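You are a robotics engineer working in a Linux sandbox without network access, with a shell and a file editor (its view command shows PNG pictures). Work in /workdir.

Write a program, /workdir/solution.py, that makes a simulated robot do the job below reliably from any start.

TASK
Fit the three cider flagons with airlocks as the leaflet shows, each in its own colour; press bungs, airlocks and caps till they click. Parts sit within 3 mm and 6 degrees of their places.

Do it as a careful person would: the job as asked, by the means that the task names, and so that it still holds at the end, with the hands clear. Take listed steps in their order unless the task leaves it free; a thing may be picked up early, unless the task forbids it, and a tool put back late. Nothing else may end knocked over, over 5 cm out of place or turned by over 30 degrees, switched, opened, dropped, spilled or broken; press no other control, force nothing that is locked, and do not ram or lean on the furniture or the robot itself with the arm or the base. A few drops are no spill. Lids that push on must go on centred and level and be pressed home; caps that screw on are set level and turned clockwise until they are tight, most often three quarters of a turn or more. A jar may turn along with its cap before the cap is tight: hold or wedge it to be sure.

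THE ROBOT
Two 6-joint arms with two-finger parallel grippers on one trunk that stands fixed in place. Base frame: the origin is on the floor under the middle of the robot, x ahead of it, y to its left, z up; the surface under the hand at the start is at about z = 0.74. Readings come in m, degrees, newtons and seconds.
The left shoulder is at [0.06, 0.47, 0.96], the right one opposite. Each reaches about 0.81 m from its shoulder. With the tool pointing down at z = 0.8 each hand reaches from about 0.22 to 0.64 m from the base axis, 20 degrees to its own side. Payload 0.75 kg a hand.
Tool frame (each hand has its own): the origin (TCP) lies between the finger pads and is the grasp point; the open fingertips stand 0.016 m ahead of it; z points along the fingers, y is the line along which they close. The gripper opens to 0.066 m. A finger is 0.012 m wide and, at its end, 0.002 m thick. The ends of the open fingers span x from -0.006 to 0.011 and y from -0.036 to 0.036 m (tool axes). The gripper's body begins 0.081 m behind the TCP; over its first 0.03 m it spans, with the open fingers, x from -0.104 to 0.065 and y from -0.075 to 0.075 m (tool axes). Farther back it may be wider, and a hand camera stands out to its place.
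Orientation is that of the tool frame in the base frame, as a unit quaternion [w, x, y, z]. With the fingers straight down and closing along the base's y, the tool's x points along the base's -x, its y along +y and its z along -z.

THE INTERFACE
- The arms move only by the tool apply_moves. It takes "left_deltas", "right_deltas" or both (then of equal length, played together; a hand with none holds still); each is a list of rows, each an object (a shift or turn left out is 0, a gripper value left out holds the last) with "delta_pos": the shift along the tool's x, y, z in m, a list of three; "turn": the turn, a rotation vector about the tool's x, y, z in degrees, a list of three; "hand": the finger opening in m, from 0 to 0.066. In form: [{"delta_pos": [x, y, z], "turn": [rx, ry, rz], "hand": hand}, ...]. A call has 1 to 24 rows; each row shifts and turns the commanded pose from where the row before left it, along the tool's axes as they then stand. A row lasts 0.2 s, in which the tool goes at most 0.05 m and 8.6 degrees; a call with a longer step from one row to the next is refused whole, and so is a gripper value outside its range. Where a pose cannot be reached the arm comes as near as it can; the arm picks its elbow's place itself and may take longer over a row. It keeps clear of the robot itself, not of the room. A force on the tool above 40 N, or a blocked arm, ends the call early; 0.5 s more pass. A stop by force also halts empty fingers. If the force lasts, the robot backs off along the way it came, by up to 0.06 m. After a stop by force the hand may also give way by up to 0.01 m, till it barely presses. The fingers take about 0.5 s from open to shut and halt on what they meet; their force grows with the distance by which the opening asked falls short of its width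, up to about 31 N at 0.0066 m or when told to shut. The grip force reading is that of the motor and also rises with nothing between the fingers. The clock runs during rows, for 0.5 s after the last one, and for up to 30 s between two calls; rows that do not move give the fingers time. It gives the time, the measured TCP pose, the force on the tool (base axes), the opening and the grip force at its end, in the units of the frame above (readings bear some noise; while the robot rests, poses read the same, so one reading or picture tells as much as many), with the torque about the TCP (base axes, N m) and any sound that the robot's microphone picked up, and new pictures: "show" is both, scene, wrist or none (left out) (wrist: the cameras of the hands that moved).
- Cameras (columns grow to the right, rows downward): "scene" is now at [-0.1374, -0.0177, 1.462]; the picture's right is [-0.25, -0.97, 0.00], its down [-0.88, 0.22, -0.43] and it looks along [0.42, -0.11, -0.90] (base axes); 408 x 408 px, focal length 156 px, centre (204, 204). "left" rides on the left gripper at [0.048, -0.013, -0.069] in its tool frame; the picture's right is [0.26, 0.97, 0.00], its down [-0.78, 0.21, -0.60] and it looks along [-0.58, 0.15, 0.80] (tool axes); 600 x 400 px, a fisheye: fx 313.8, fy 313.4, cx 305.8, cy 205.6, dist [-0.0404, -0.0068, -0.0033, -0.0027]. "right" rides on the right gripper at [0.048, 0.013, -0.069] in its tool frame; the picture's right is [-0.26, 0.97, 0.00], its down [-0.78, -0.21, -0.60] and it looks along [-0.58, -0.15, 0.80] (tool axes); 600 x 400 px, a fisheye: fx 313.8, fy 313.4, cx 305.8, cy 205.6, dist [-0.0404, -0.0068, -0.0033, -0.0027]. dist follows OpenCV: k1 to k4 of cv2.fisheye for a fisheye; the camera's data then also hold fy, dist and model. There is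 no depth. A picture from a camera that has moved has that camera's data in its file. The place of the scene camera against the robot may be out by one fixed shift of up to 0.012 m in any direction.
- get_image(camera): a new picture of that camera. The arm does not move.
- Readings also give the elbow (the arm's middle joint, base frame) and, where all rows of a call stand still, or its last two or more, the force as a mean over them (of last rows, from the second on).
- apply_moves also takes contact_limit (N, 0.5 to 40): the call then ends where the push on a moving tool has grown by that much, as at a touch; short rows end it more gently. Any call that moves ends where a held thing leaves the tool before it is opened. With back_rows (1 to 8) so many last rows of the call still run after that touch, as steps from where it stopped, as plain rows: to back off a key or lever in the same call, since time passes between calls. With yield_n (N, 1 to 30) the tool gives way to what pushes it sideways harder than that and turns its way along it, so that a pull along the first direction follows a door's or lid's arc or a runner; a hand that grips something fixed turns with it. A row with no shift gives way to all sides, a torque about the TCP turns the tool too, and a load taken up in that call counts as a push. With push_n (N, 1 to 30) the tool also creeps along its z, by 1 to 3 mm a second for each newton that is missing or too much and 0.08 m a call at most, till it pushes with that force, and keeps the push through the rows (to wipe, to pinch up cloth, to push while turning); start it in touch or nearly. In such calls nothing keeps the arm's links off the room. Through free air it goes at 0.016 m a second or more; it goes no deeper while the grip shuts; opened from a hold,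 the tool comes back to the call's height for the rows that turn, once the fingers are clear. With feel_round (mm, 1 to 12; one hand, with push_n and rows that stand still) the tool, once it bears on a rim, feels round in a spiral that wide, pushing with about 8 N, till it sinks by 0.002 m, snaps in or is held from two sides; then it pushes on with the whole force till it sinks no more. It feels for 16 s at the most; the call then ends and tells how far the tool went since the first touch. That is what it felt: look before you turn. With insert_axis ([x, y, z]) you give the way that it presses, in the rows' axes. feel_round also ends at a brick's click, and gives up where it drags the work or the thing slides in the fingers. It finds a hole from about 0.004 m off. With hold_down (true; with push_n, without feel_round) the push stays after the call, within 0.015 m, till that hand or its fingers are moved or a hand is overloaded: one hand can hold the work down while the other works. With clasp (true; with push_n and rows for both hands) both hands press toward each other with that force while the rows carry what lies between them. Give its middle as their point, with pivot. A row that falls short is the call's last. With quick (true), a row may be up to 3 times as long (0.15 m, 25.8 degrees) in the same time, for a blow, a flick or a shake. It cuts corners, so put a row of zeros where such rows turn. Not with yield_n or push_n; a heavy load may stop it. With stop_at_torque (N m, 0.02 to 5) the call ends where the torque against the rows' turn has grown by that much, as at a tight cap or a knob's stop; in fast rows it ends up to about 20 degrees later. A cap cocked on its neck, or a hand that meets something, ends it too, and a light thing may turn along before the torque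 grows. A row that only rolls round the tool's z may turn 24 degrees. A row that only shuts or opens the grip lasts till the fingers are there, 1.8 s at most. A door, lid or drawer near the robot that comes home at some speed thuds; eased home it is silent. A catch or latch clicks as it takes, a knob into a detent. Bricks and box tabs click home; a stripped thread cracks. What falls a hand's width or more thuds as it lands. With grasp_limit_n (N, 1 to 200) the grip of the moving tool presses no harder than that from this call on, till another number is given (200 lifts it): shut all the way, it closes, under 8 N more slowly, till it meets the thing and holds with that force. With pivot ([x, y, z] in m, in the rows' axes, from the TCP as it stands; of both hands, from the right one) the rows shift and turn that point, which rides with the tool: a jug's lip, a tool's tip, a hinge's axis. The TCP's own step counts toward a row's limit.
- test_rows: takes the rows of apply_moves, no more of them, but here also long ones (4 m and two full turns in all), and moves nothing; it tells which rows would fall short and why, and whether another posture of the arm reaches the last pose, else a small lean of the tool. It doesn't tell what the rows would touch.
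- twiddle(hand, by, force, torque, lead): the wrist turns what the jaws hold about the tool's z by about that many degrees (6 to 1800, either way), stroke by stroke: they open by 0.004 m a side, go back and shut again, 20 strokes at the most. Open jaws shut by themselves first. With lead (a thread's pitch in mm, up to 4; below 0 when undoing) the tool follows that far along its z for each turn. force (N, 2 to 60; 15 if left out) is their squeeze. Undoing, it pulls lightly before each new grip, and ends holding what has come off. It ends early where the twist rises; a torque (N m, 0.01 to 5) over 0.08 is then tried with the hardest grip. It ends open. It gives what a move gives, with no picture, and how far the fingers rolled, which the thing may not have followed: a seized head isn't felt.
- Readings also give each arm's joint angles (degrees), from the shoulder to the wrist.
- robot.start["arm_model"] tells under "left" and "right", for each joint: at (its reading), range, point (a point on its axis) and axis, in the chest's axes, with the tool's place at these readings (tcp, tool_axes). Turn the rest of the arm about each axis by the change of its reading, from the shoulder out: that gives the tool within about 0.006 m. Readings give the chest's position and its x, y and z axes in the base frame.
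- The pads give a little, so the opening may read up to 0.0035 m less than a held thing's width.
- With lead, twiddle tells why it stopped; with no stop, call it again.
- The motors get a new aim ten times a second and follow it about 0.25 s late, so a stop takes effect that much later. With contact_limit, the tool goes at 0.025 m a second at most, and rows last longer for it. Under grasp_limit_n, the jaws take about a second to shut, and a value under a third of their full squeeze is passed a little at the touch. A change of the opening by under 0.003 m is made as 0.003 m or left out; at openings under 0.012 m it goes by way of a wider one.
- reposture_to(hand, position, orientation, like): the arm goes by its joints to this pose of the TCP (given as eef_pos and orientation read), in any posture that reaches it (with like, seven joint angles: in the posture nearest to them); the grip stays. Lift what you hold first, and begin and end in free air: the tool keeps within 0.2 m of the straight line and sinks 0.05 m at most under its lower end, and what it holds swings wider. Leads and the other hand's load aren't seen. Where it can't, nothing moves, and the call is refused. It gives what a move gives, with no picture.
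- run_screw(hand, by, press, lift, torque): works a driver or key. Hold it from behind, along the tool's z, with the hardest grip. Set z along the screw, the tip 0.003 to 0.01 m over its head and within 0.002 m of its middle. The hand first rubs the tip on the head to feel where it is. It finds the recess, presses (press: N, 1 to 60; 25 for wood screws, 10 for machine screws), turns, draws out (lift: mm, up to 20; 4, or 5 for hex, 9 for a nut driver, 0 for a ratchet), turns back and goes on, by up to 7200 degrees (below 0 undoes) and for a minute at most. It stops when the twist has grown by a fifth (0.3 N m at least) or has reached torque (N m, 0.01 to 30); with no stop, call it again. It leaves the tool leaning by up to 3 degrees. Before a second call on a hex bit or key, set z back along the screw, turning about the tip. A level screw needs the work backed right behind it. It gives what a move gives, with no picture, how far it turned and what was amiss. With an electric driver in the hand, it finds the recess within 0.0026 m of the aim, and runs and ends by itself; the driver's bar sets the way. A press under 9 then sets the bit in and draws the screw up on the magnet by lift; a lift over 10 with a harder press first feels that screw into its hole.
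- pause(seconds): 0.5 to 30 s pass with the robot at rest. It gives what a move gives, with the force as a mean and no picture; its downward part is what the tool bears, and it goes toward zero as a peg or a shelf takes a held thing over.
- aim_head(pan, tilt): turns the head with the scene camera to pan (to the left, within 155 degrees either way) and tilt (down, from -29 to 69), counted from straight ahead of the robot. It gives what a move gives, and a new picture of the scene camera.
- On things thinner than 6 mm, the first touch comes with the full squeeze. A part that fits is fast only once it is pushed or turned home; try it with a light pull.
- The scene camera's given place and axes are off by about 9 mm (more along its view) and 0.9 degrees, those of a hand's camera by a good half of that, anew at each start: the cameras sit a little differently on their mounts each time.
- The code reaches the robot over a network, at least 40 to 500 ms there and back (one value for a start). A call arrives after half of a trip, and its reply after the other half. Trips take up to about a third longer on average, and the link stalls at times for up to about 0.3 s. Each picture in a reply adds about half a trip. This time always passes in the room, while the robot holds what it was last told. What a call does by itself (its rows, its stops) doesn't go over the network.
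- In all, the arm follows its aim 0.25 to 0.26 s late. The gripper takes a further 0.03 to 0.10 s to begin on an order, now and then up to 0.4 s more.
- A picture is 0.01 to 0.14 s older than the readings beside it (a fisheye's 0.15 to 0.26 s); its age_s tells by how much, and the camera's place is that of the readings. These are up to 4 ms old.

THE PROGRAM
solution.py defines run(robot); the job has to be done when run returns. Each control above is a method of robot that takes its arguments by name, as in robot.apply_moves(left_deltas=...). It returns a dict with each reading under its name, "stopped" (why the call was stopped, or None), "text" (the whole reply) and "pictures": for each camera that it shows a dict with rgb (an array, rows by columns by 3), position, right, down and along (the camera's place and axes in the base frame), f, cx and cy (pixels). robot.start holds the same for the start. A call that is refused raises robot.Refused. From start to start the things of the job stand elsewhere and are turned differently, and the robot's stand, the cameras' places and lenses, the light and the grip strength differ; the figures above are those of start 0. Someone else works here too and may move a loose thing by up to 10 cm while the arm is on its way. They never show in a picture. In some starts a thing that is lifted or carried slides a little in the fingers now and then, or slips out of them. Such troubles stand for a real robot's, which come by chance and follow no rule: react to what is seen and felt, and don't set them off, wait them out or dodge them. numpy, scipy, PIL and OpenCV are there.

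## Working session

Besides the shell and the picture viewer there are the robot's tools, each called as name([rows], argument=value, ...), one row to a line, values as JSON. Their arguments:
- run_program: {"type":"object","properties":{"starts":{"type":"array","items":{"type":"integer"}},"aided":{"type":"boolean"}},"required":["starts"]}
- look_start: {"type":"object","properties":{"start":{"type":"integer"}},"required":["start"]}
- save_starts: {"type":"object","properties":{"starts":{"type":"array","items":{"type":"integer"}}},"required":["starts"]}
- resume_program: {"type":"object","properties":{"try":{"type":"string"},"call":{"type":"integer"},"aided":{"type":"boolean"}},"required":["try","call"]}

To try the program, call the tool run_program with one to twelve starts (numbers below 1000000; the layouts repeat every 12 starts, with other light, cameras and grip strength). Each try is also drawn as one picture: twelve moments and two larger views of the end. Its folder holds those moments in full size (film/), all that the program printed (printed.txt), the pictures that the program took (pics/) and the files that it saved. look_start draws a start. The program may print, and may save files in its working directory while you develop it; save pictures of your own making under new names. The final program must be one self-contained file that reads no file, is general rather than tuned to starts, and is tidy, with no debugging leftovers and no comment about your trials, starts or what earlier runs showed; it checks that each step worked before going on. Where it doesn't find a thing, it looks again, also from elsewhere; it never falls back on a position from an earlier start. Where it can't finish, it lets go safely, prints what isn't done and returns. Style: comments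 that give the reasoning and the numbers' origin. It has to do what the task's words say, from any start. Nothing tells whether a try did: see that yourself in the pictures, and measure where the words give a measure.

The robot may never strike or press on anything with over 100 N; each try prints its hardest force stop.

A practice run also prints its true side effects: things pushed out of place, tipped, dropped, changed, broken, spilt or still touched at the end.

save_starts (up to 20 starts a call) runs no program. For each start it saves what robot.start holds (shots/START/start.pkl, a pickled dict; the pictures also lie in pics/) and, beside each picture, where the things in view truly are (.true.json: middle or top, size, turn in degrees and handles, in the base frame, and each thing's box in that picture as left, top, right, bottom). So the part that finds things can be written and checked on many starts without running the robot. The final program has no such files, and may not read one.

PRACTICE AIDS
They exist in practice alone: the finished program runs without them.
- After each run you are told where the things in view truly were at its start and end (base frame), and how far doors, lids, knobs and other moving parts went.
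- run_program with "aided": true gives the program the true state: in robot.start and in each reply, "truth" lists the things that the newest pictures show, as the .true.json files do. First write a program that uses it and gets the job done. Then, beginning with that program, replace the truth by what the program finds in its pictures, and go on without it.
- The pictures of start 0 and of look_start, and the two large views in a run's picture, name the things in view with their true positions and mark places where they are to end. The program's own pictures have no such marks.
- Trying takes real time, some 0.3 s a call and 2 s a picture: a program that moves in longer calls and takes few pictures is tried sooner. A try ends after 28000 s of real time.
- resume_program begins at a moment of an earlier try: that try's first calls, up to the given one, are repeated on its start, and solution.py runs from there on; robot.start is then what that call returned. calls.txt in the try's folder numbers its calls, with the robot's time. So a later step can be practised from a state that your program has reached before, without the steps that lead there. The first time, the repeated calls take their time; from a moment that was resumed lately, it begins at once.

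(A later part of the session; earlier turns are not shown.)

```bash
cd /workdir; for s in 0 2; do grep -E "PRINT|Trace|real" runs/022_start$s/log.txt; done; grep -vE "^[0-9]+ +go" runs/022_start0/log.txt | cut -c1-170 | awk '$1>=25 && $1<330' | head -150
```

```text
680 PRINT all three airlocks are fitted
680 real time 691.9814555644989
419 PRINT fitting the red airlock: the red airlock has been moved
687 PRINT all three airlocks are fitted
687 real time 714.9440972805023
44 row [ 398.3 -303.1  880. ] -0.3682204543478627 ['purple', 'green', 'red'] [(array([ 392., -622.]), 0), (array([ 760.5, -342. ]), 0)] [array([-0.8,  0.1, -0.1,  2.1,  2
44 prepare ring clock 73.5
44 take green ring [528.5  37.  746. ] clock 73.5
44 arrive right lean 30 roll 0 cost 2.5 q [49 67 41 -5 40  6] clock 73.5
48      v18 see_loose green ring q 0.95 n 203 moved [-0.9  0.9  3.6] 0.2° est-true [-0.4 -1.1  3.6] ttilt 0
50      v19 see_loose green ring q 0.95 n 223 moved [-0.  -0.1  4.1] 0.2° est-true [-0.5 -1.1  4.1] ttilt 0
61        grip 53.2 17.5
63      v20 see_held green ring q 0.94 n 205 moved [-0.1 -0.1  0.4] 0.1° est-true [-0.3 -1.2  4.8] ttilt 1
63 insert 1 clock 124.9
63 arrive right lean 30 roll 0 cost 1.6 q [ 12   9 124  40  43 -99] clock 124.9
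65      v21 see_held green ring q 0.93 n 203 moved [ 0.  -0.2 -0.1] 0.2° est-true [-1.3 -1.6  4. ] ttilt 0
65      v21 see_row brown flagon q 0.65 n 122 moved [1.  1.2 3.7] 0.3° est-true [-0.7 -1.9  3.7] ttilt 0
65    line_up off 15.9 in -32.2
69      v22 see_held green ring q 0.95 n 207 moved [-0.  -0.   0.1] 0.1° est-true [-1.4 -1.3  4.4] ttilt 0
69      v22 see_row brown flagon q 0.83 n 246 moved [-0.1  0.8  0.3] 0.1° est-true [-0.9 -1.1  4. ] ttilt 0
69    line_up off 1.3 in -4.4
76      v23 see_held green ring q 0.82 n 108 moved [-0.  -0.1 -0. ] 0.2° est-true [-1.1 -0.8  3.8] ttilt 0
76      v23 see_row brown flagon q 0.76 n 343 moved [-0.2  0.1  0. ] 0.2° est-true [-1.1 -1.   4. ] ttilt 0
76    line_up off 1.3 in 24.2
79 press_home green ring clock 147.6
80      v24 see_row brown flagon q 0.84 n 377 moved [ 0.4 -0.8  3.8] 0.3° est-true [-0.7 -1.8  3.8] ttilt 0
80      v24 see_fitted green ring q 0.90 n 120 moved [-1.2 -0.2 -0.8] 0.5° est-true [-0.8 -1.1  3. ] ttilt 0
80 take purple ring [ 260.3 -426.2  746. ] clock 148.4
80 arrive right lean 10 roll 0 cost 1.7 q [   7   13  148   13   25 -149] clock 148.4
83      v25 see_loose purple ring q 0.98 n 227 moved [0.4 0.9 2.1] 0.1° est-true [-2.3 -1.3  2.1] ttilt 0
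85      v26 see_loose purple ring q 0.95 n 227 moved [ 0.1 -0.2  2.9] 0.8° est-true [-2.2 -1.5  2.9] ttilt 0
91        grip 54.9 18.1
93      v27 see_held purple ring q 0.97 n 222 moved [ 0.5 -0.3  0. ] 0.6° est-true [-2.2 -1.2  3.4] ttilt 1
93 insert 0 clock 167.2
93 arrive right lean 10 roll -0 cost 0.1 q [  7   3 125   8  43 -52] clock 167.2
95      v28 see_held purple ring q 0.91 n 209 moved [-0.1 -0.1  0.1] 0.2° est-true [-0.6 -2.   3.7] ttilt 1
95      v28 see_row brown flagon q 0.91 n 187 moved [ 0.4 -0.5  3.9] 0.3° est-true [-0.8 -2.2  3.9] ttilt 0
95    line_up off 1.1 in -37.8
99      v29 see_held purple ring q 0.94 n 215 moved [ 0.  -0.   0.1] 0.2° est-true [-1.  -1.9  3.9] ttilt 0
99      v29 see_row brown flagon q 0.89 n 212 moved [-0.1  0.2 -0.1] 0.0° est-true [-0.8 -2.1  3.8] ttilt 0
99    line_up off 0.2 in -4.1
110      v30 see_held purple ring q 0.78 n 114 moved [ 0.  -0.1  0.1] 0.4° est-true [-1.2 -2.   3.5] ttilt 0
110      v30 see_row brown flagon q 0.82 n 281 moved [-0.3  0.3  0. ] 0.2° est-true [-1.1 -1.8  3.8] ttilt 0
110    line_up off 1.2 in 24.3
113 press_home purple ring clock 194.2
114      v31 see_row brown flagon q 0.88 n 356 moved [ 0.5 -0.2  4.3] 0.3° est-true [-0.7 -2.   4.3] ttilt 0
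114      v31 see_fitted purple ring q 0.76 n 118 moved [-1.2 -0.1 -0.1] 0.8° est-true [-0.9 -2.2  4.3] ttilt 0
114 take red ring [329.4 -66.6 746. ] clock 195.0
114 arrive right lean 10 roll 0 cost 0.1 q [ 54  41  90  11  45 -74] clock 195.0
117      v32 see_loose red ring q 0.97 n 225 moved [-1.2  1.6  3. ] 0.2° est-true [-1.8  0.9  3. ] ttilt 0
119      v33 see_loose red ring q 0.98 n 231 moved [-0.2 -0.3  3.3] 0.4° est-true [-2.1  0.7  3.3] ttilt 0
126        grip 54.6 17.8
128      v34 see_held red ring q 0.96 n 218 moved [-0.1  0.3  0.7] 0.3° est-true [-1.5  0.2  4.2] ttilt 0
128 insert 2 clock 215.8
128 arrive right lean 10 roll 0 cost 0.3 q [ 41  18 104  -3  46   4] clock 215.8
130      v35 see_held red ring q 0.94 n 213 moved [ 0. -0. -0.] 0.0° est-true [-0.4 -0.8  3.6] ttilt 0
130      v35 see_row brown flagon q 0.96 n 264 moved [-0.4  1.1  3.4] 0.1° est-true [-0.4 -0.9  3.4] ttilt 0
130    line_up off 3.5 in -38.1
133      v36 see_held red ring q 0.88 n 200 moved [-0.  -0.   0.1] 0.2° est-true [-0.1 -1.   4.3] ttilt 0
133      v36 see_row brown flagon q 0.92 n 247 moved [-0.3  0.2  0.2] 0.1° est-true [-0.7 -0.7  3.6] ttilt 0
133    line_up off 0.6 in -3.6
143      v37 see_held red ring q 0.70 n 103 moved [ 0.1  0.1 -0.3] 1.2° est-true [0.2 0.  3.1] ttilt 0
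143      v37 see_row brown flagon q 0.79 n 254 moved [0.1 0.  0.1] 0.1° est-true [-0.6 -0.7  3.7] ttilt 0
143    line_up off 0.5 in 24.6
146 press_home red ring clock 240.7
147      v38 see_row brown flagon q 0.93 n 353 moved [ 0.1 -0.2  3.9] 0.1° est-true [-0.4 -0.9  3.9] ttilt 0
147      v38 see_fitted red ring q 0.69 n 111 moved [-0.3 -0.2 -0.3] 0.4° est-true [-0.7 -1.1  3.6] ttilt 0
147 prepare bung clock 241.5
147 take green bung [ 569.9 -223.1  753. ] clock 241.5
147 arrive right lean 10 roll 0 cost 0.0 q [27 49 70 -1 49 -3] clock 241.5
150      v39 see_loose green bung q 0.98 n 142 moved [-1.   0.2  2.8] 0.4° est-true [-0.  -1.9  2.8] ttilt 0
152      v40 see_loose green bung q 0.97 n 154 moved [0.4 0.3 2.5] 0.5° est-true [ 0.4 -1.6  2.5] ttilt 0
162        grip 31.1 17.7
164      v41 see_held green bung q 0.89 n 127 moved [0.8 0.3 0.9] 0.6° est-true [ 0.4 -2.2  3.1] ttilt 0
164 insert 1 clock 270.5
164 arrive right lean 10 roll -0 cost 0.0 q [ 28   5 116  -2  47  -2] clock 270.5
166      v42 see_held green bung q 0.87 n 128 moved [-0.1 -0.   0.1] 0.7° est-true [-0.1 -1.2  3. ] ttilt 1
166      v42 see_row brown flagon q 0.95 n 564 moved [ 0.5 -0.6  4.1] 0.1° est-true [-0.7 -1.4  4.1] ttilt 0
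166    line_up off 3.1 in -47.8
170      v43 see_held green bung q 0.85 n 126 moved [-0.4 -0.2  0.4] 0.5° est-true [-0.  -1.1  3.7] ttilt 1
170      v43 see_row brown flagon q 0.90 n 353 moved [ 0.  -0.1 -0.1] 0.1° est-true [-0.7 -1.5  4.1] ttilt 0
170    line_up off 0.8 in -6.6
179      v44 see_held green bung q 0.76 n 107 moved [-0.2 -0.1  0.2] 0.6° est-true [-0.9 -1.8  4.1] ttilt 1
179      v44 see_row brown flagon q 0.85 n 271 moved [ 0.2 -0.   0.1] 0.3° est-true [-0.5 -1.6  4.2] ttilt 0
179    line_up off 0.6 in 10.1
182 press_home green bung clock 293.4
182 arrive right lean 10 roll 0 cost 0.0 q [ 28   5 115  -1  48  -2] clock 293.4
185      v45 see_row brown flagon q 0.92 n 468 moved [-0.   0.3  3.7] 0.1° est-true [-0.5 -1.2  3.7] ttilt 0
185      v45 see_fitted green bung q 0.71 n 104 moved [-0.   0.1  0.9] 0.8° est-true [-0.6 -1.1  3.7] ttilt 0
190        push [ 403.9 -299.4  913.6] F [ 1.7  0.4 13.1]
191        push [ 403.9 -299.4  913.5] F [ 2.1  0.6 14.7]
192        push [ 403.9 -299.4  913.3] F [ 5.1  2.2 20.7]
193        push [ 403.7 -299.4  913.2] F [ 2.3  0.6 20.1]
194   !! snap None 
194        push [ 403.6 -299.6  912.4] F [ 5.4  2.7 22.3]
196 take purple bung [341.4 169.1 753. ] clock 311.8
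196 arrive right lean 35 roll 0 cost 0.8 q [ 69  65  45 -10  34  14] clock 311.8
199      v46 see_loose purple bung q 0.99 n 180 moved [-1.3  1.   4.4] 0.1° est-true [0.1 1.1 4.4] ttilt 0
201      v47 see_loose purple bung q 0.96 n 194 moved [-0.2 -0.7  5.1] 0.5° est-true [-0.1  0.4  5.1] ttilt 0
208        grip 30.5 16.5
210      v48 see_held purple bung q 0.92 n 158 moved [ 0.8  1.1 -0.1] 0.5° est-true [-0.3  0.5  5.2] ttilt 0
210 insert 0 clock 332.7
210 arrive right lean 35 roll -0 cost 1.3 q [  -8   -2  133   47   43 -102] clock 332.7
212      v49 see_held purple bung q 0.89 n 163 moved [-0.2 -0.3 -5.2] 1.9° est-true [-1.1 -1.1  3.9] ttilt 2
212      v49 see_row brown flagon q 0.89 n 287 moved [ 0.3 -0.6  3.2] 0.1° est-true [-0.7 -1.8  3.2] ttilt 0
212    line_up off 20.9 in -35.6
216      v50 see_held purple bung q 0.92 n 170 moved [-0.2 -0.2  0.2] 0.3° est-true [-1.1 -1.5  4.5] ttilt 1
216      v50 see_row brown flagon q 0.78 n 184 moved [-0.1 -0.6  0.8] 0.1° est-true [-0.9 -2.4  4.1] ttilt 0
216    line_up off 0.8 in -4.5
224      v51 see_held purple bung q 0.94 n 134 moved [-0.3 -0.5  0.2] 0.3° est-true [-0.8 -2.6  4. ] ttilt 1
224      v51 see_row brown flagon q 0.78 n 149 moved [-0.1 -0.4  1. ] 0.5° est-true [-1.  -2.8  5. ] ttilt 0
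224    line_up off 0.1 in 11.1
227 press_home purple bung clock 358.8
227 arrive right lean 10 roll 0 cost 0.0 q [ 11  -1 123  -3  46   5] clock 358.8
230      v52 see_row brown flagon q 0.84 n 306 moved [0.2 0.9 4.7] 0.3° est-true [-0.7 -1.9  4.7] ttilt 0
230      v52 see_fitted purple bung q 0.64 n 93 moved [ 0.3  0.2 -0.2] 0.3° est-true [-0.4 -1.7  3.5] ttilt 0
230      v52 see_fitted purple bung q 0.68 n 98 moved [ 0.3  0.2 -4.8] 0.3° est-true [-0.5 -1.7  3.6] ttilt 0
234        push [ 403.9 -411.2  913.7] F [ 3.4 -0.2 14.4]
235        push [ 403.9 -411.1  913.6] F [ 3.4 -1.5 15.1]
236        push [ 403.6 -410.8  913.6] F [ 7.2  0.8 18.3]
237   !! snap None 
237        push [ 403.2 -411.3  912.8] F [ 7.8  0.2 17.9]
239 take red bung [499.5 -55.1 753. ] clock 377.3
239 arrive right lean 10 roll 0 cost 0.0 q [45 58 52 -2 58  0] clock 377.3
242      v53 see_loose red bung q 0.99 n 143 moved [-0.5  0.6  2.7] 0.1° est-true [-0.  -0.4  2.7] ttilt 0
244      v54 see_loose red bung q 0.95 n 156 moved [-0.3 -0.2  3.3] 1.0° est-true [-0.3 -0.7  3.3] ttilt 0
251        grip 30.8 17.0
253      v55 see_held red bung q 0.82 n 122 moved [ 0.4  0.1 -0.1] 0.8° est-true [ 0.3 -0.9  3. ] ttilt 1
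253 insert 2 clock 397.9
253 arrive right lean 11 roll 1 cost 0.0 q [ 41  15 103  -2  49   4] clock 397.9
255      v56 see_held red bung q 0.89 n 131 moved [ 0.   0.1 -0.1] 0.9° est-true [ 0.2 -0.9  3. ] ttilt 1
255      v56 see_row brown flagon q 0.92 n 340 moved [-0.8  0.9  3.8] 0.1° est-true [-0.7 -1.   3.8] ttilt 0
255    line_up off 3.3 in -51.2
261      v57 see_held red bung q 0.81 n 122 moved [-0.3 -0.2  0.4] 1.3° est-true [-0.6 -0.2  3.4] ttilt 0
261      v57 see_row brown flagon q 0.88 n 255 moved [-0.2  0.2  0.7] 0.1° est-true [-0.9 -0.8  4.5] ttilt 0
261    line_up off 0.3 in -5.9
271      v58 see_held red bung q 0.76 n 107 moved [-0.1 -0.1  0.2] 0.3° est-true [-0.3 -1.   4.2] ttilt 1
271      v58 see_row brown flagon q 0.87 n 217 moved [0.2 0.3 0.3] 0.0° est-true [-0.6 -0.5  4.8] ttilt 0
271    line_up off 0.6 in 9.6
274 press_home red bung clock 425.1
274 arrive right lean 10 roll 0 cost 0.0 q [ 41  15 100  -3  52   4] clock 425.1
277      v59 see_row brown flagon q 0.89 n 226 moved [ 0.2 -0.4  3.6] 0.1° est-true [-0.4 -0.9  3.6] ttilt 0
277      v59 see_fitted red bung q 0.61 n 89 moved [-0.2 -0.2  1.1] 1.1° est-true [-0.6 -1.1  3.8] ttilt 0
277      v59 see_fitted red bung q 0.64 n 92 moved [-0.3 -0.3 -3.3] 1.3° est-true [-0.6 -1.2  4. ] ttilt 0
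281        push [ 404.1 -188.3  913.8] F [ 3.7  2.8 15.4]
282        push [ 404.  -188.3  913.8] F [ 1.4  0.6 15. ]
283        push [ 403.9 -188.4  913.7] F [ 5.2  3.6 19.5]
284        push [ 403.7 -188.4  913.1] F [ 3.7  2.4 20.5]
285   !! snap None 
285        push [ 403.2 -188.4  912.6] F [ 6.2  4.2 20.8]
287 prepare airlock clock 442.9
287 take green airlock [ 513.  -603.6  757. ] clock 442.9
287 arrive right lean -0 roll -0 cost 0.3 q [-14  41  87  -2  50 146] clock 442.9
291      v60 see_loose green airlock q 0.79 n 340 moved [-2.   0.9  3.5] 0.1° est-true [-3.1 -3.7  3.5] ttilt 90
293      v61 see_loose green airlock q 0.81 n 342 moved [-0.2 -0.3  3.4] 0.0° est-true [-3.3 -4.   3.4] ttilt 90
```

View /workdir/runs/022_start2/film.png

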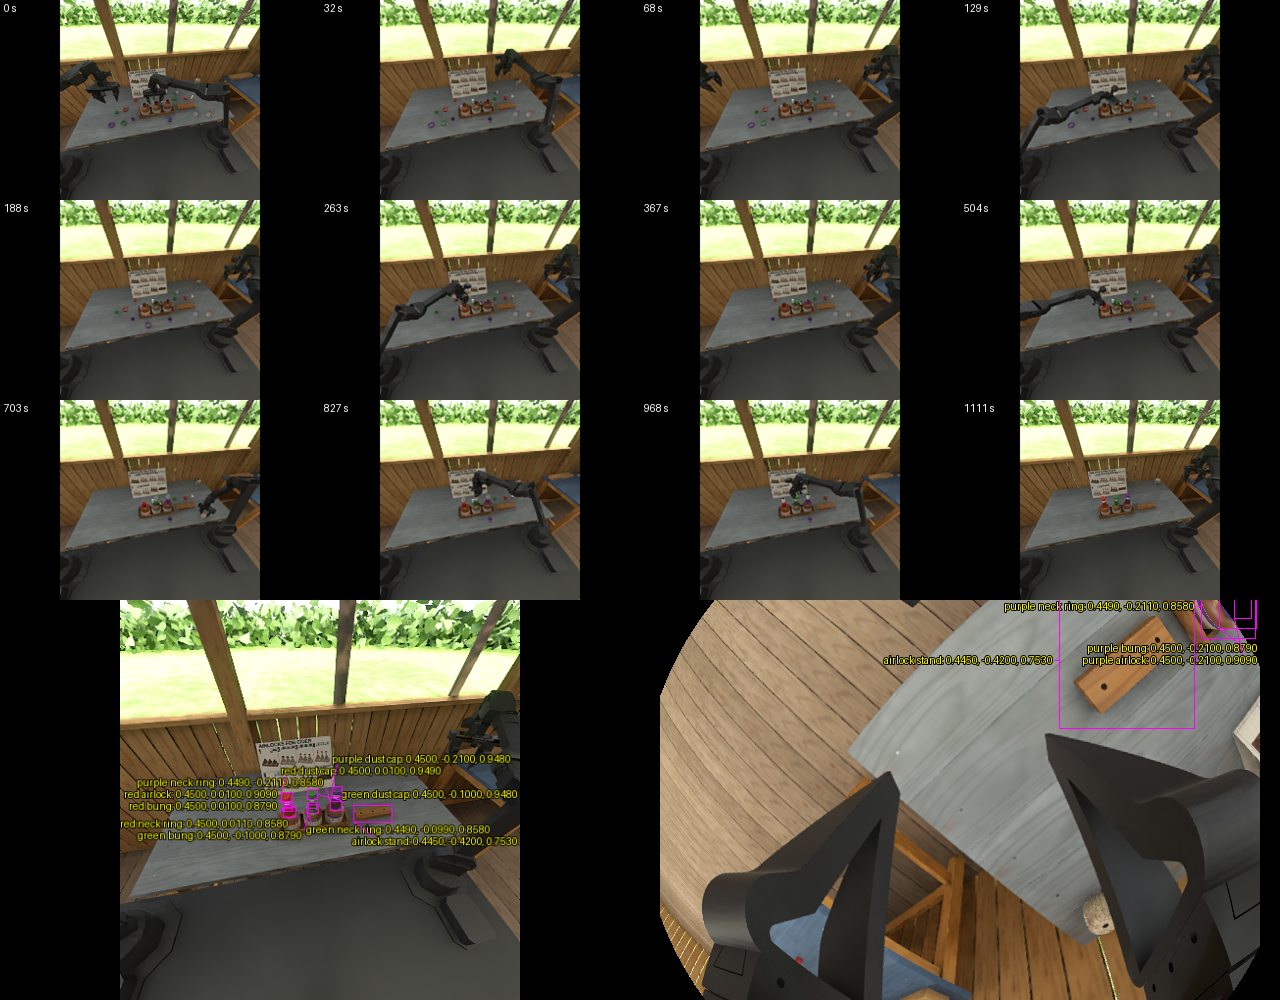

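run_program(starts=[1,3,4,6], aided=true)

```text
start 1: the program ran to its end; ended at 539 s after 263 calls; force stops 0; side effects: none; picture: runs/023_start1/film.png
truly, at the start (base frame, m): red neck ring middle [0.334, 0.011, 0.746], turned 142.0 degrees; float bell middle [0.303, -0.546, 0.761], turned -2.0 degrees; green neck ring middle [0.54, 0.075, 0.746], turned 138.0 degrees; float bell middle [0.59, -0.256, 0.761], turned -161.0 degrees; purple neck ring middle [0.388, 0.161, 0.746], turned -54.0 degrees; float bell middle [0.286, -0.604, 0.761], turned -96.0 degrees; red bung middle [0.558, -0.089, 0.753], turned -50.0 degrees; red airlock middle [0.606, -0.433, 0.757], turned 21.0 degrees; red dust cap middle [0.641, -0.577, 0.751], turned 155.0 degrees; green bung middle [0.589, 0.168, 0.753], turned -10.0 degrees; green airlock middle [0.541, -0.466, 0.757], turned -94.0 degrees; green dust cap middle [0.3, -0.417, 0.751], turned -174.0 degrees; purple bung middle [0.306, 0.16, 0.753], turned 153.0 degrees; purple airlock middle [0.331, -0.257, 0.757], turned -5.0 degrees; purple dust cap middle [0.586, -0.173, 0.751], turned -101.0 degrees; flagon carrier middle [0.45, -0.2, 0.81], turned -90.0 degrees
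truly, at the end (base frame, m): red neck ring middle [0.457, -0.09, 0.858], turned 132.0 degrees; float bell middle [0.303, -0.546, 0.761], turned -2.0 degrees; green neck ring middle [0.454, -0.2, 0.858], turned 24.0 degrees; float bell middle [0.59, -0.256, 0.761], turned -161.0 degrees; purple neck ring middle [0.452, -0.309, 0.858], turned 110.0 degrees; float bell middle [0.286, -0.604, 0.761], turned -96.0 degrees; red bung middle [0.558, -0.089, 0.753], turned -50.0 degrees; red airlock middle [0.606, -0.433, 0.757], turned 21.0 degrees; red dust cap middle [0.641, -0.577, 0.751], turned 155.0 degrees; green bung middle [0.589, 0.168, 0.753], turned -10.0 degrees; green airlock middle [0.541, -0.466, 0.757], turned -94.0 degrees; green dust cap middle [0.3, -0.417, 0.751], turned -174.0 degrees; purple bung middle [0.306, 0.16, 0.753], turned 153.0 degrees; purple airlock middle [0.297, 0.033, 0.757], turned -120.0 degrees; purple dust cap middle [0.586, -0.173, 0.751], turned -101.0 degrees; airlock stand middle [0.417, -0.529, 0.753], turned -98.0 degrees

start 3: the program ran to its end; ended at 354 s after 176 calls; force stops 0; side effects: none; picture: runs/023_start3/film.png
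truly, at the start (base frame, m): red neck ring middle [0.426, 0.333, 0.746], turned -153.0 degrees; green neck ring middle [0.699, 0.522, 0.746], turned -160.0 degrees; float bell middle [0.334, -0.317, 0.761], turned 166.0 degrees; purple neck ring middle [0.372, 0.111, 0.746], turned 154.0 degrees; float bell middle [0.345, -0.444, 0.761], turned 147.0 degrees; red bung middle [0.367, 0.423, 0.753], turned -63.0 degrees; red airlock middle [0.653, -0.371, 0.757], turned 67.0 degrees; red dust cap middle [0.646, -0.224, 0.751], turned 145.0 degrees; green bung middle [0.536, 0.354, 0.753], turned 67.0 degrees; green dust cap middle [0.618, -0.006, 0.751], turned -94.0 degrees; purple bung middle [0.377, 0.224, 0.753], turned 48.0 degrees; purple airlock middle [0.396, -0.176, 0.757], turned -9.0 degrees; purple dust cap middle [0.402, -0.095, 0.751], turned -3.0 degrees; airlock stand middle [0.495, -0.27, 0.753], turned -90.0 degrees; flagon carrier middle [0.5, 0.05, 0.81], turned -90.0 degrees
truly, at the end (base frame, m): red neck ring middle [0.426, 0.333, 0.746], turned -153.0 degrees; green neck ring middle [0.699, 0.522, 0.746], turned -160.0 degrees; float bell middle [0.334, -0.317, 0.761], turned 166.0 degrees; purple neck ring middle [0.552, -0.436, 0.746], turned 161.0 degrees; float bell middle [0.345, -0.444, 0.761], turned 147.0 degrees; red bung middle [0.367, 0.423, 0.753], turned -63.0 degrees; red airlock middle [0.653, -0.371, 0.757], turned 67.0 degrees; red dust cap middle [0.646, -0.224, 0.751], turned 145.0 degrees; green bung middle [0.536, 0.354, 0.753], turned 67.0 degrees; green airlock middle [0.723, -0.2, 0.757], turned -58.0 degrees; green dust cap middle [0.618, -0.006, 0.751], turned -94.0 degrees; purple bung middle [0.479, 0.417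, 0.753], turned 146.0 degrees; purple airlock middle [0.396, -0.176, 0.757], turned -9.0 degrees; purple dust cap middle [0.398, -0.266, 0.751], turned -123.0 degrees; flagon carrier middle [0.504, 0.055, 0.81], turned -90.0 degrees; leaflet middle [0.812, 0.11, 0.873], turned -103.0 degrees

start 4: the program ran to its end; ended at 291 s after 150 calls; force stops 0; side effects: none; picture: runs/023_start4/film.png
truly, at the start (base frame, m): red neck ring middle [0.373, 0.087, 0.746], turned -84.0 degrees; float bell middle [0.385, -0.139, 0.761], turned 84.0 degrees; green neck ring middle [0.656, 0.262, 0.746], turned -32.0 degrees; float bell middle [0.335, -0.323, 0.761], turned -24.0 degrees; purple neck ring middle [0.357, 0.238, 0.746], turned 4.0 degrees; float bell middle [0.653, -0.459, 0.761], turned -157.0 degrees; red bung middle [0.638, 0.401, 0.753], turned 2.0 degrees; red airlock middle [0.408, -0.435, 0.757], turned 130.0 degrees; red dust cap middle [0.397, -0.059, 0.751], turned -127.0 degrees; green bung middle [0.585, 0.185, 0.753], turned 83.0 degrees; green airlock middle [0.39, -0.31, 0.757], turned -87.0 degrees; green dust cap middle [0.66, -0.238, 0.751], turned -13.0 degrees; purple bung middle [0.491, 0.328, 0.753], turned 31.0 degrees; purple airlock middle [0.635, -0.009, 0.757], turned 123.0 degrees; purple dust cap middle [0.593, -0.309, 0.751], turned -14.0 degrees; flagon carrier middle [0.5, -0.05, 0.81], turned -90.0 degrees
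truly, at the end (base frame, m): red neck ring middle [0.503, 0.241, 0.746], turned 18.0 degrees; float bell middle [0.385, -0.139, 0.761], turned 84.0 degrees; green neck ring middle [0.656, 0.262, 0.746], turned -32.0 degrees; float bell middle [0.335, -0.323, 0.761], turned -24.0 degrees; purple neck ring middle [0.357, 0.238, 0.746], turned 4.0 degrees; float bell middle [0.653, -0.459, 0.761], turned -157.0 degrees; red bung middle [0.638, 0.401, 0.753], turned 2.0 degrees; red airlock middle [0.408, -0.435, 0.757], turned 130.0 degrees; red dust cap middle [0.355, -0.067, 0.751], turned -165.0 degrees; green bung middle [0.585, 0.185, 0.753], turned 83.0 degrees; green airlock middle [0.39, -0.31, 0.757], turned -87.0 degrees; green dust cap middle [0.66, -0.238, 0.751], turned -13.0 degrees; purple bung middle [0.491, 0.328, 0.753], turned 31.0 degrees; purple airlock middle [0.635, -0.009, 0.757], turned 123.0 degrees; purple dust cap middle [0.593, -0.309, 0.751], turned -14.0 degrees

start 6: the program ran to its end; ended at 1375 s after 813 calls; force stops 0; side effects: none; picture: runs/023_start6/film.png
truly, at the start (base frame, m): red neck ring middle [0.358, 0.34, 0.746], turned 88.0 degrees; green neck ring middle [0.508, 0.367, 0.746], turned -117.0 degrees; float bell middle [0.545, -0.407, 0.761], turned -145.0 degrees; purple neck ring middle [0.503, 0.252, 0.746], turned 171.0 degrees; float bell middle [0.309, -0.436, 0.761], turned 128.0 degrees; red bung middle [0.662, 0.248, 0.753], turned -132.0 degrees; red airlock middle [0.549, -0.014, 0.757], turned -34.0 degrees; red dust cap middle [0.338, -0.229, 0.751], turned -16.0 degrees; green bung middle [0.546, 0.449, 0.753], turned 147.0 degrees; green airlock middle [0.601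, -0.312, 0.757], turned -115.0 degrees; green dust cap middle [0.359, -0.353, 0.751], turned 134.0 degrees; purple bung middle [0.388, 0.249, 0.753], turned 158.0 degrees; purple airlock middle [0.327, -0.072, 0.757], turned 126.0 degrees; purple dust cap middle [0.558, -0.089, 0.751], turned 56.0 degrees; flagon carrier middle [0.45, 0.0, 0.81], turned -90.0 degrees; airlock stand middle [0.445, -0.32, 0.753], turned -90.0 degrees
truly, at the end (base frame, m): red neck ring middle [0.448, 0.111, 0.858], turned -151.0 degrees; float bell middle [0.444, 0.002, 0.933], turned 114.0 degrees; green neck ring middle [0.445, 0.001, 0.858], turned -87.0 degrees; float bell middle [0.44, -0.111, 0.933], turned -103.0 degrees; purple neck ring middle [0.44, -0.109, 0.858], turned -160.0 degrees; float bell middle [0.447, 0.111, 0.932], turned -94.0 degrees; red bung middle [0.449, 0.111, 0.879], turned -64.0 degrees; red airlock middle [0.449, 0.111, 0.909], turned -103.0 degrees; red dust cap middle [0.449, 0.111, 0.949], turned 74.0 degrees; green bung middle [0.445, 0.001, 0.88], turned 34.0 degrees; green airlock middle [0.445, 0.001, 0.91], turned -172.0 degrees; green dust cap middle [0.445, 0.001, 0.95], turned -99.0 degrees; purple bung middle [0.441, -0.109, 0.88], turned -157.0 degrees; purple airlock middle [0.441, -0.109, 0.91], turned -105.0 degrees; purple dust cap middle [0.441, -0.109, 0.95], turned 114.0 degrees
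```

```bash
cd /workdir; for s in 1 3 4 6; do echo == $s; grep -E "PRINT|Trace|real|swing|prepare|put_down|take |find_row" runs/023_start$s/log.txt | cut -c1-150 | head -48; done
```

```text
== 1
44 prepare ring clock 86.5
44 take green ring [542.   79.6 746. ] clock 86.5
57 put_down [300. -80. 746.] clock 133.2
63 take green ring [300. -80. 746.] clock 146.6
92 take purple ring [388.  163.3 746. ] clock 201.9
106 put_down [300. -80. 746.] clock 230.0
112 take purple ring [300. -80. 746.] clock 243.4
142 take red ring [335.7  14.2 746. ] clock 301.1
177 prepare bung clock 356.6
177 take purple airlock [ 333.9 -255.2  757. ] clock 356.6
188 put_down [300.  40. 757.] clock 389.6
194 swing (1, 0.045) clock 401.4
207 PRINT sliding the carrier: stopped in row 2 (right hand): the held thing left the tool; the commanded pose is now the measured one
208 swing (1, 0.045) clock 427.7
225 PRINT sliding the carrier: stopped in row 2 (left hand): the held thing left the tool; the commanded pose is now the measured one
226 swing (1, 0.045) clock 465.1
236 PRINT sliding the carrier: stopped in row 3 (left hand): the held thing left the tool; the commanded pose is now the measured one
237 PRINT stopped: sliding the carrier failed
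237 swing (1, np.float64(-0.029798469160649956)) clock 483.0
256 find_row  clock 520.4
263 PRINT not done: red bung, green bung, purple bung, red airlock, green airlock, purple airlock, white bell, white bell, white bell, red cap, green 
263 real time 346.80320143699646
== 3
44 prepare ring clock 78.5
44 take purple ring [376.9 110.5 746. ] clock 78.5
61 put_down [ 550. -440.  746.] clock 133.6
68 take purple bung [383.9 224.8 753. ] clock 148.8
79 put_down [490. 420. 753.] clock 173.0
85 take purple cap [406.6 -96.5 751.5] clock 186.0
102 put_down [ 400.  -270.   751.5] clock 216.3
108 swing (-1, 0.095) clock 230.0
120 PRINT sliding the carrier: stopped in row 1 (right hand): the held thing left the tool; the commanded pose is now the measured one
121 swing (-1, 0.095) clock 252.4
129 find_row  clock 263.7
137 PRINT sliding the carrier: the grip on the carrier failed
137 swing (-1, 0.095) clock 283.8
154 PRINT sliding the carrier: stopped in row 2 (right hand): the held thing left the tool; the commanded pose is now the measured one
155 PRINT stopped: sliding the carrier failed
155 swing (-1, np.float64(-0.05270011099330992)) clock 318.5
169 find_row  clock 336.8
176 PRINT not done: red ring, green ring, purple ring, red bung, green bung, purple bung, red airlock, green airlock, purple airlock, white bell, whit
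176 real time 228.96126461029053
== 4
44 prepare ring clock 76.2
44 take red ring [379.4  86.5 746. ] clock 76.2
60 put_down [510. 240. 746.] clock 125.0
66 take red cap [402.9 -60.6 751.5] clock 138.0
85 put_down [360.  -70.  751.5] clock 170.6
91 swing (1, 0.095) clock 180.7
105 PRINT sliding the carrier: stopped in row 2 (left hand): the held thing left the tool; the commanded pose is now the measured one
106 swing (1, 0.095) clock 209.5
117 PRINT sliding the carrier: stopped in row 2 (left hand): the held thing left the tool; the commanded pose is now the measured one
118 swing (1, 0.095) clock 230.1
127 PRINT sliding the carrier: stopped in row 2 (left hand): the held thing left the tool; the commanded pose is now the measured one
128 PRINT stopped: sliding the carrier failed
128 swing (1, np.float64(-0.03142331286175662)) clock 244.5
141 find_row  clock 264.4
150 PRINT not done: red ring, green ring, purple ring, red bung, green bung, purple bung, red airlock, green airlock, purple airlock, white bell, whit
150 real time 194.72190809249878
== 6
44 prepare ring clock 76.4
44 take purple airlock [330.7 -73.1 757. ] clock 76.4
57 put_down [ 450. -500.  757.] clock 127.1
64 swing (-1, 0.095) clock 141.6
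74 PRINT sliding the carrier: stopped in row 2 (right hand): the held thing left the tool; the commanded pose is now the measured one
75 swing (-1, 0.095) clock 162.4
85 PRINT sliding the carrier: stopped in row 2 (right hand): the held thing left the tool; the commanded pose is now the measured one
86 swing (-1, 0.095) clock 177.7
107 find_row  clock 209.8
113 take purple cap [563.  -85.3 751.5] clock 225.2
132 put_down [ 540.  -260.   751.5] clock 260.5
138 take red airlock [553.2  -9.1 757. ] clock 270.8
154 put_down [300.  50. 757.] clock 302.5
160 swing (-1, np.float64(-0.07382361600978317)) clock 316.2
171 PRINT putting the carrier back: stopped in row 2 (right hand): the held thing left the tool; the commanded pose is now the measured one
172 swing (-1, np.float64(-0.05193560361243072)) clock 337.1
183 PRINT putting the carrier back: stopped in row 3 (right hand): the held thing left the tool; the commanded pose is now the measured one
184 swing (-1, np.float64(-0.05193560361243072)) clock 354.3
194 PRINT putting the carrier back: stopped in row 1 (right hand): the held thing left the tool; the commanded pose is now the measured one
195 swing (-1, np.float64(-0.03743063412124093)) clock 369.4
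203 find_row  clock 380.1
209 PRINT putting the carrier back: the grip on the carrier failed
209 swing (-1, np.float64(-0.062399559878674314)) clock 391.6
223 find_row  clock 412.3
229 take green ring [509.3 370.6 746. ] clock 424.7
264 take purple ring [504.5 255.1 746. ] clock 482.9
296 take red ring [358.4 342.3 746. ] clock 529.4
328 prepare bung clock 576.3
328 take green bung [546.9 452.9 753. ] clock 576.3
371 take purple bung [389.2 251.2 753. ] clock 643.0
416 take red bung [665.5 251.7 753. ] clock 717.9
460 prepare airlock clock 790.0
460 take green airlock [ 606.8 -311.1  757. ] clock 790.0
511 take purple airlock [ 450. -500.  757.] clock 888.8
556 take red airlock [300.  50. 757.] clock 964.5
604 prepare bell clock 1046.6
604 take white bell [557.8 116.2 761.5] clock 1046.6
640 take white bell [ 550.7 -405.7  761.5] clock 1098.1
670 take white bell [ 316.  -434.9  761.5] clock 1145.8
705 prepare cap clock 1199.8
705 take green cap [ 364.4 -352.8  751.5] clock 1199.8
739 take purple cap [ 540.  -260.   751.5] clock 1254.8
779 take red cap [ 343.  -228.9  751.5] clock 1310.8
813 PRINT all three airlocks are fitted
813 real time 940.4111239910126
```

```bash
cd /workdir; awk '$1>=194 && $1<257' runs/023_start1/log.txt | cut -c1-170; echo; awk '$1>=64 && $1<108' runs/023_start6/log.txt | cut -c1-170
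```

```text
194 swing (1, 0.045) clock 401.4
194 arrive right lean 30 roll -7 cost 2.7 q [ 64  49  70 -40  60  78] clock 401.4
197        go6 z 813.0 miss [-0.4 -0.7 -4.1] F [ -6.5 -13.1   3. ]
198        go1 z 804.4 miss [-0.  -1.  -2.4] F [ -6.3 -11.6   3.6]
199        go1 z 804.4 miss [-0.6 -0.4 -2.2] F [ 1.5  0.9 -5.4]
200        go1 z 804.4 miss [-0.5 -0.  -1.2] F [ 7.1 12.6 -5.9]
201        grip 12.5 30.6
202        go1 z 804.4 miss [ 5.7  0.1 -0.6] F [15.  21.3 -3.8]
203        go1 z 804.4 miss [ 5.9 -0.9 -0.4] F [15.8 20.3 -4.6]
204        go1 z 804.4 miss [ 5.9 -0.6  2. ] F [14.4 19.4 -7.7]
205   !! None stopped in row 2 (right hand): the held thing left the tool; the commanded pose is now the 
207 PRINT sliding the carrier: stopped in row 2 (right hand): the held thing left the tool; the commanded pose is now the measured one
208 swing (1, 0.045) clock 427.7
208 arrive left lean -25 roll 7 cost 2.7 q [-65  50  65  28  51  98] clock 427.7
215        go6 z 811.6 miss [-1.5  2.7 -3.1] F [-5.7 11.   3.2]
216        go1 z 802.6 miss [-1.2  2.5 -2.1] F [-7.7 12.   4. ]
217        go1 z 802.6 miss [-0.9  2.1 -2.2] F [-4.6 10.3  1.9]
218        go1 z 802.6 miss [-0.4  0.2 -2.1] F [-6.2 14.   2.2]
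219        go1 z 802.6 miss [-0.8 -0.1 -1.8] F [  5.7 -13.4  -4.9]
220        grip 12.5 30.9
221        go1 z 802.6 miss [ 6.4  0.5 -0.4] F [ 8.7 -7.3 -3.2]
222        go1 z 802.6 miss [12.   3.2  2.2] F [ 5.2  2.2 -0.2]
223   !! None stopped in row 2 (left hand): the held thing left the tool; the commanded pose is now the  
225 PRINT sliding the carrier: stopped in row 2 (left hand): the held thing left the tool; the commanded pose is now the measured one
226 swing (1, 0.045) clock 465.1
226 arrive left lean -25 roll 7 cost 2.7 q [-65  50  65  28  52  96] clock 465.1
230        go6 z 811.6 miss [-0.2  1.4 -0.3] F [-6.3 12.5  3. ]
231        go1 z 802.6 miss [ 0.1  0.4 -0.2] F [-6.7 11.7  3.1]
232        grip 12.5 31.2
233        go1 z 802.6 miss [9.  1.7 0.4] F [0.8 9.9 1.7]
234   !! None stopped in row 3 (left hand): the held thing left the tool; the commanded pose is now the  
236 PRINT sliding the carrier: stopped in row 3 (left hand): the held thing left the tool; the commanded pose is now the measured one
237 PRINT stopped: sliding the carrier failed
237 swing (1, np.float64(-0.029798469160649956)) clock 483.0
237 arrive right lean 30 roll -7 cost 2.7 q [ 66  43  80 -42  54  79] clock 483.0
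244        go6 z 813.0 miss [ 6.4 -2.  -1.8] F [ -5.5 -12.4   2.9]
245        go1 z 804.4 miss [ 2.7 -3.2 -6.5] F [-5.2 -9.   3.5]
246        go1 z 804.4 miss [ 3.  -2.4 -4.5] F [ 1.4  3.5 -5.2]
247        go1 z 804.4 miss [ 3.2 -0.8 -1.9] F [ 5.8  9.1 -5.1]
248        go1 z 804.4 miss [ 3.2 -0.6 -1.6] F [ 4.2  9.1 -5.6]
249        go1 z 804.4 miss [ 2.7 -0.2 -1.1] F [ 2.5  4.4 -5.5]
250        grip 12.6 31.2
251        go1 z 804.4 miss [-3.4 -2.2 -1.5] F [-22.6 -28.4  13.2]
252        go1 z 804.4 miss [-1.2 -0.2 -1.8] F [-19.1 -24.6  10.6]
253        go1 z 804.4 miss [-3.6  0.3 -1.7] F [-20.  -25.7   8. ]
254        go1 z 804.4 miss [-4.   1.2 -1.9] F [-18.8 -21.4   7.8]
256 find_row  clock 520.4

64 swing (-1, 0.095) clock 141.6
64 arrive right lean -50 roll -7 cost 2.9 q [  57   30  122 -104   39  -29] clock 141.6
68        go6 z 806.5 miss [-1.5  0.3  0.8] F [-5.4 -5.7  4.9]
69        go1 z 798.4 miss [-1.6  0.1  0.8] F [-5.9 -6.3  5.3]
70        grip 11.9 33.4
71        go1 z 798.4 miss [ 5.4 -5.3  1.8] F [ 6.9 -7.3  3.4]
72   !! None stopped in row 2 (right hand): the held thing left the tool; the commanded pose is now the 
74 PRINT sliding the carrier: stopped in row 2 (right hand): the held thing left the tool; the commanded pose is now the measured one
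75 swing (-1, 0.095) clock 162.4
75 arrive right lean -50 roll -7 cost 2.9 q [  58   30  122 -103   40  -30] clock 162.4
79        go6 z 806.5 miss [ 0.5 -0.9 -0.2] F [-5.6 -5.1  4.6]
80        go1 z 798.4 miss [ 0.3 -0.6 -0.2] F [-5.7 -6.2  5.9]
81        grip 12.3 32.7
82        go1 z 798.4 miss [ 5.2 -4.3  1.7] F [ 8.3 -2.  -7.4]
83   !! None stopped in row 2 (right hand): the held thing left the tool; the commanded pose is now the 
85 PRINT sliding the carrier: stopped in row 2 (right hand): the held thing left the tool; the commanded pose is now the measured one
86 swing (-1, 0.095) clock 177.7
86 arrive right lean -25 roll 7 cost 2.8 q [29 63 38 16 99 26] clock 177.7
91        go6 z 811.6 miss [-0.6  0.8 -2.2] F [21.2 11.5 -4. ]
92        go1 z 802.6 miss [ 1.1 -1.1 -2. ] F [23.7 11.1 -3.4]
93        go1 z 802.6 miss [ 1.  -1.  -1.8] F [22.2 11.4 -4.2]
94        go1 z 802.6 miss [ 0.9 -1.  -1.6] F [20.6 11.  -3.8]
95        go1 z 802.6 miss [ 1.1 -0.6 -1.3] F [19.5 10.5 -4.1]
96        grip 12.3 32.9
97        go1 z 802.6 miss [ 5.2 -0.3 -1.1] F [28.6 14.9 -0.3]
98        go1 z 802.6 miss [ 5.  -1.9 -1. ] F [27.1 12.3 -1.4]
99        go1 z 802.6 miss [ 5.6 -3.  -1. ] F [25.6  9.4 -1.6]
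100        go1 z 802.6 miss [ 6.5 -4.5 -1. ] F [25.9  8.8 -0.5]
101        go1 z 802.6 miss [ 5.8 -5.4 -0.9] F [24.1  6.3 -0.1]
102        go1 z 802.6 miss [ 5.3 -6.6 -0.9] F [23.7  5.6 -1.9]
103        go1 z 802.6 miss [ 5.9 -7.3 -0.8] F [24.   4.9  0.5]
104        go1 z 802.6 miss [ 6.4 -8.1 -0.6] F [20.8  0.9 -0.7]
105        go1 z 802.6 miss [-2.7 -5.3  0.4] F [10.7 -2.3  0.5]
107 find_row  clock 209.8
```

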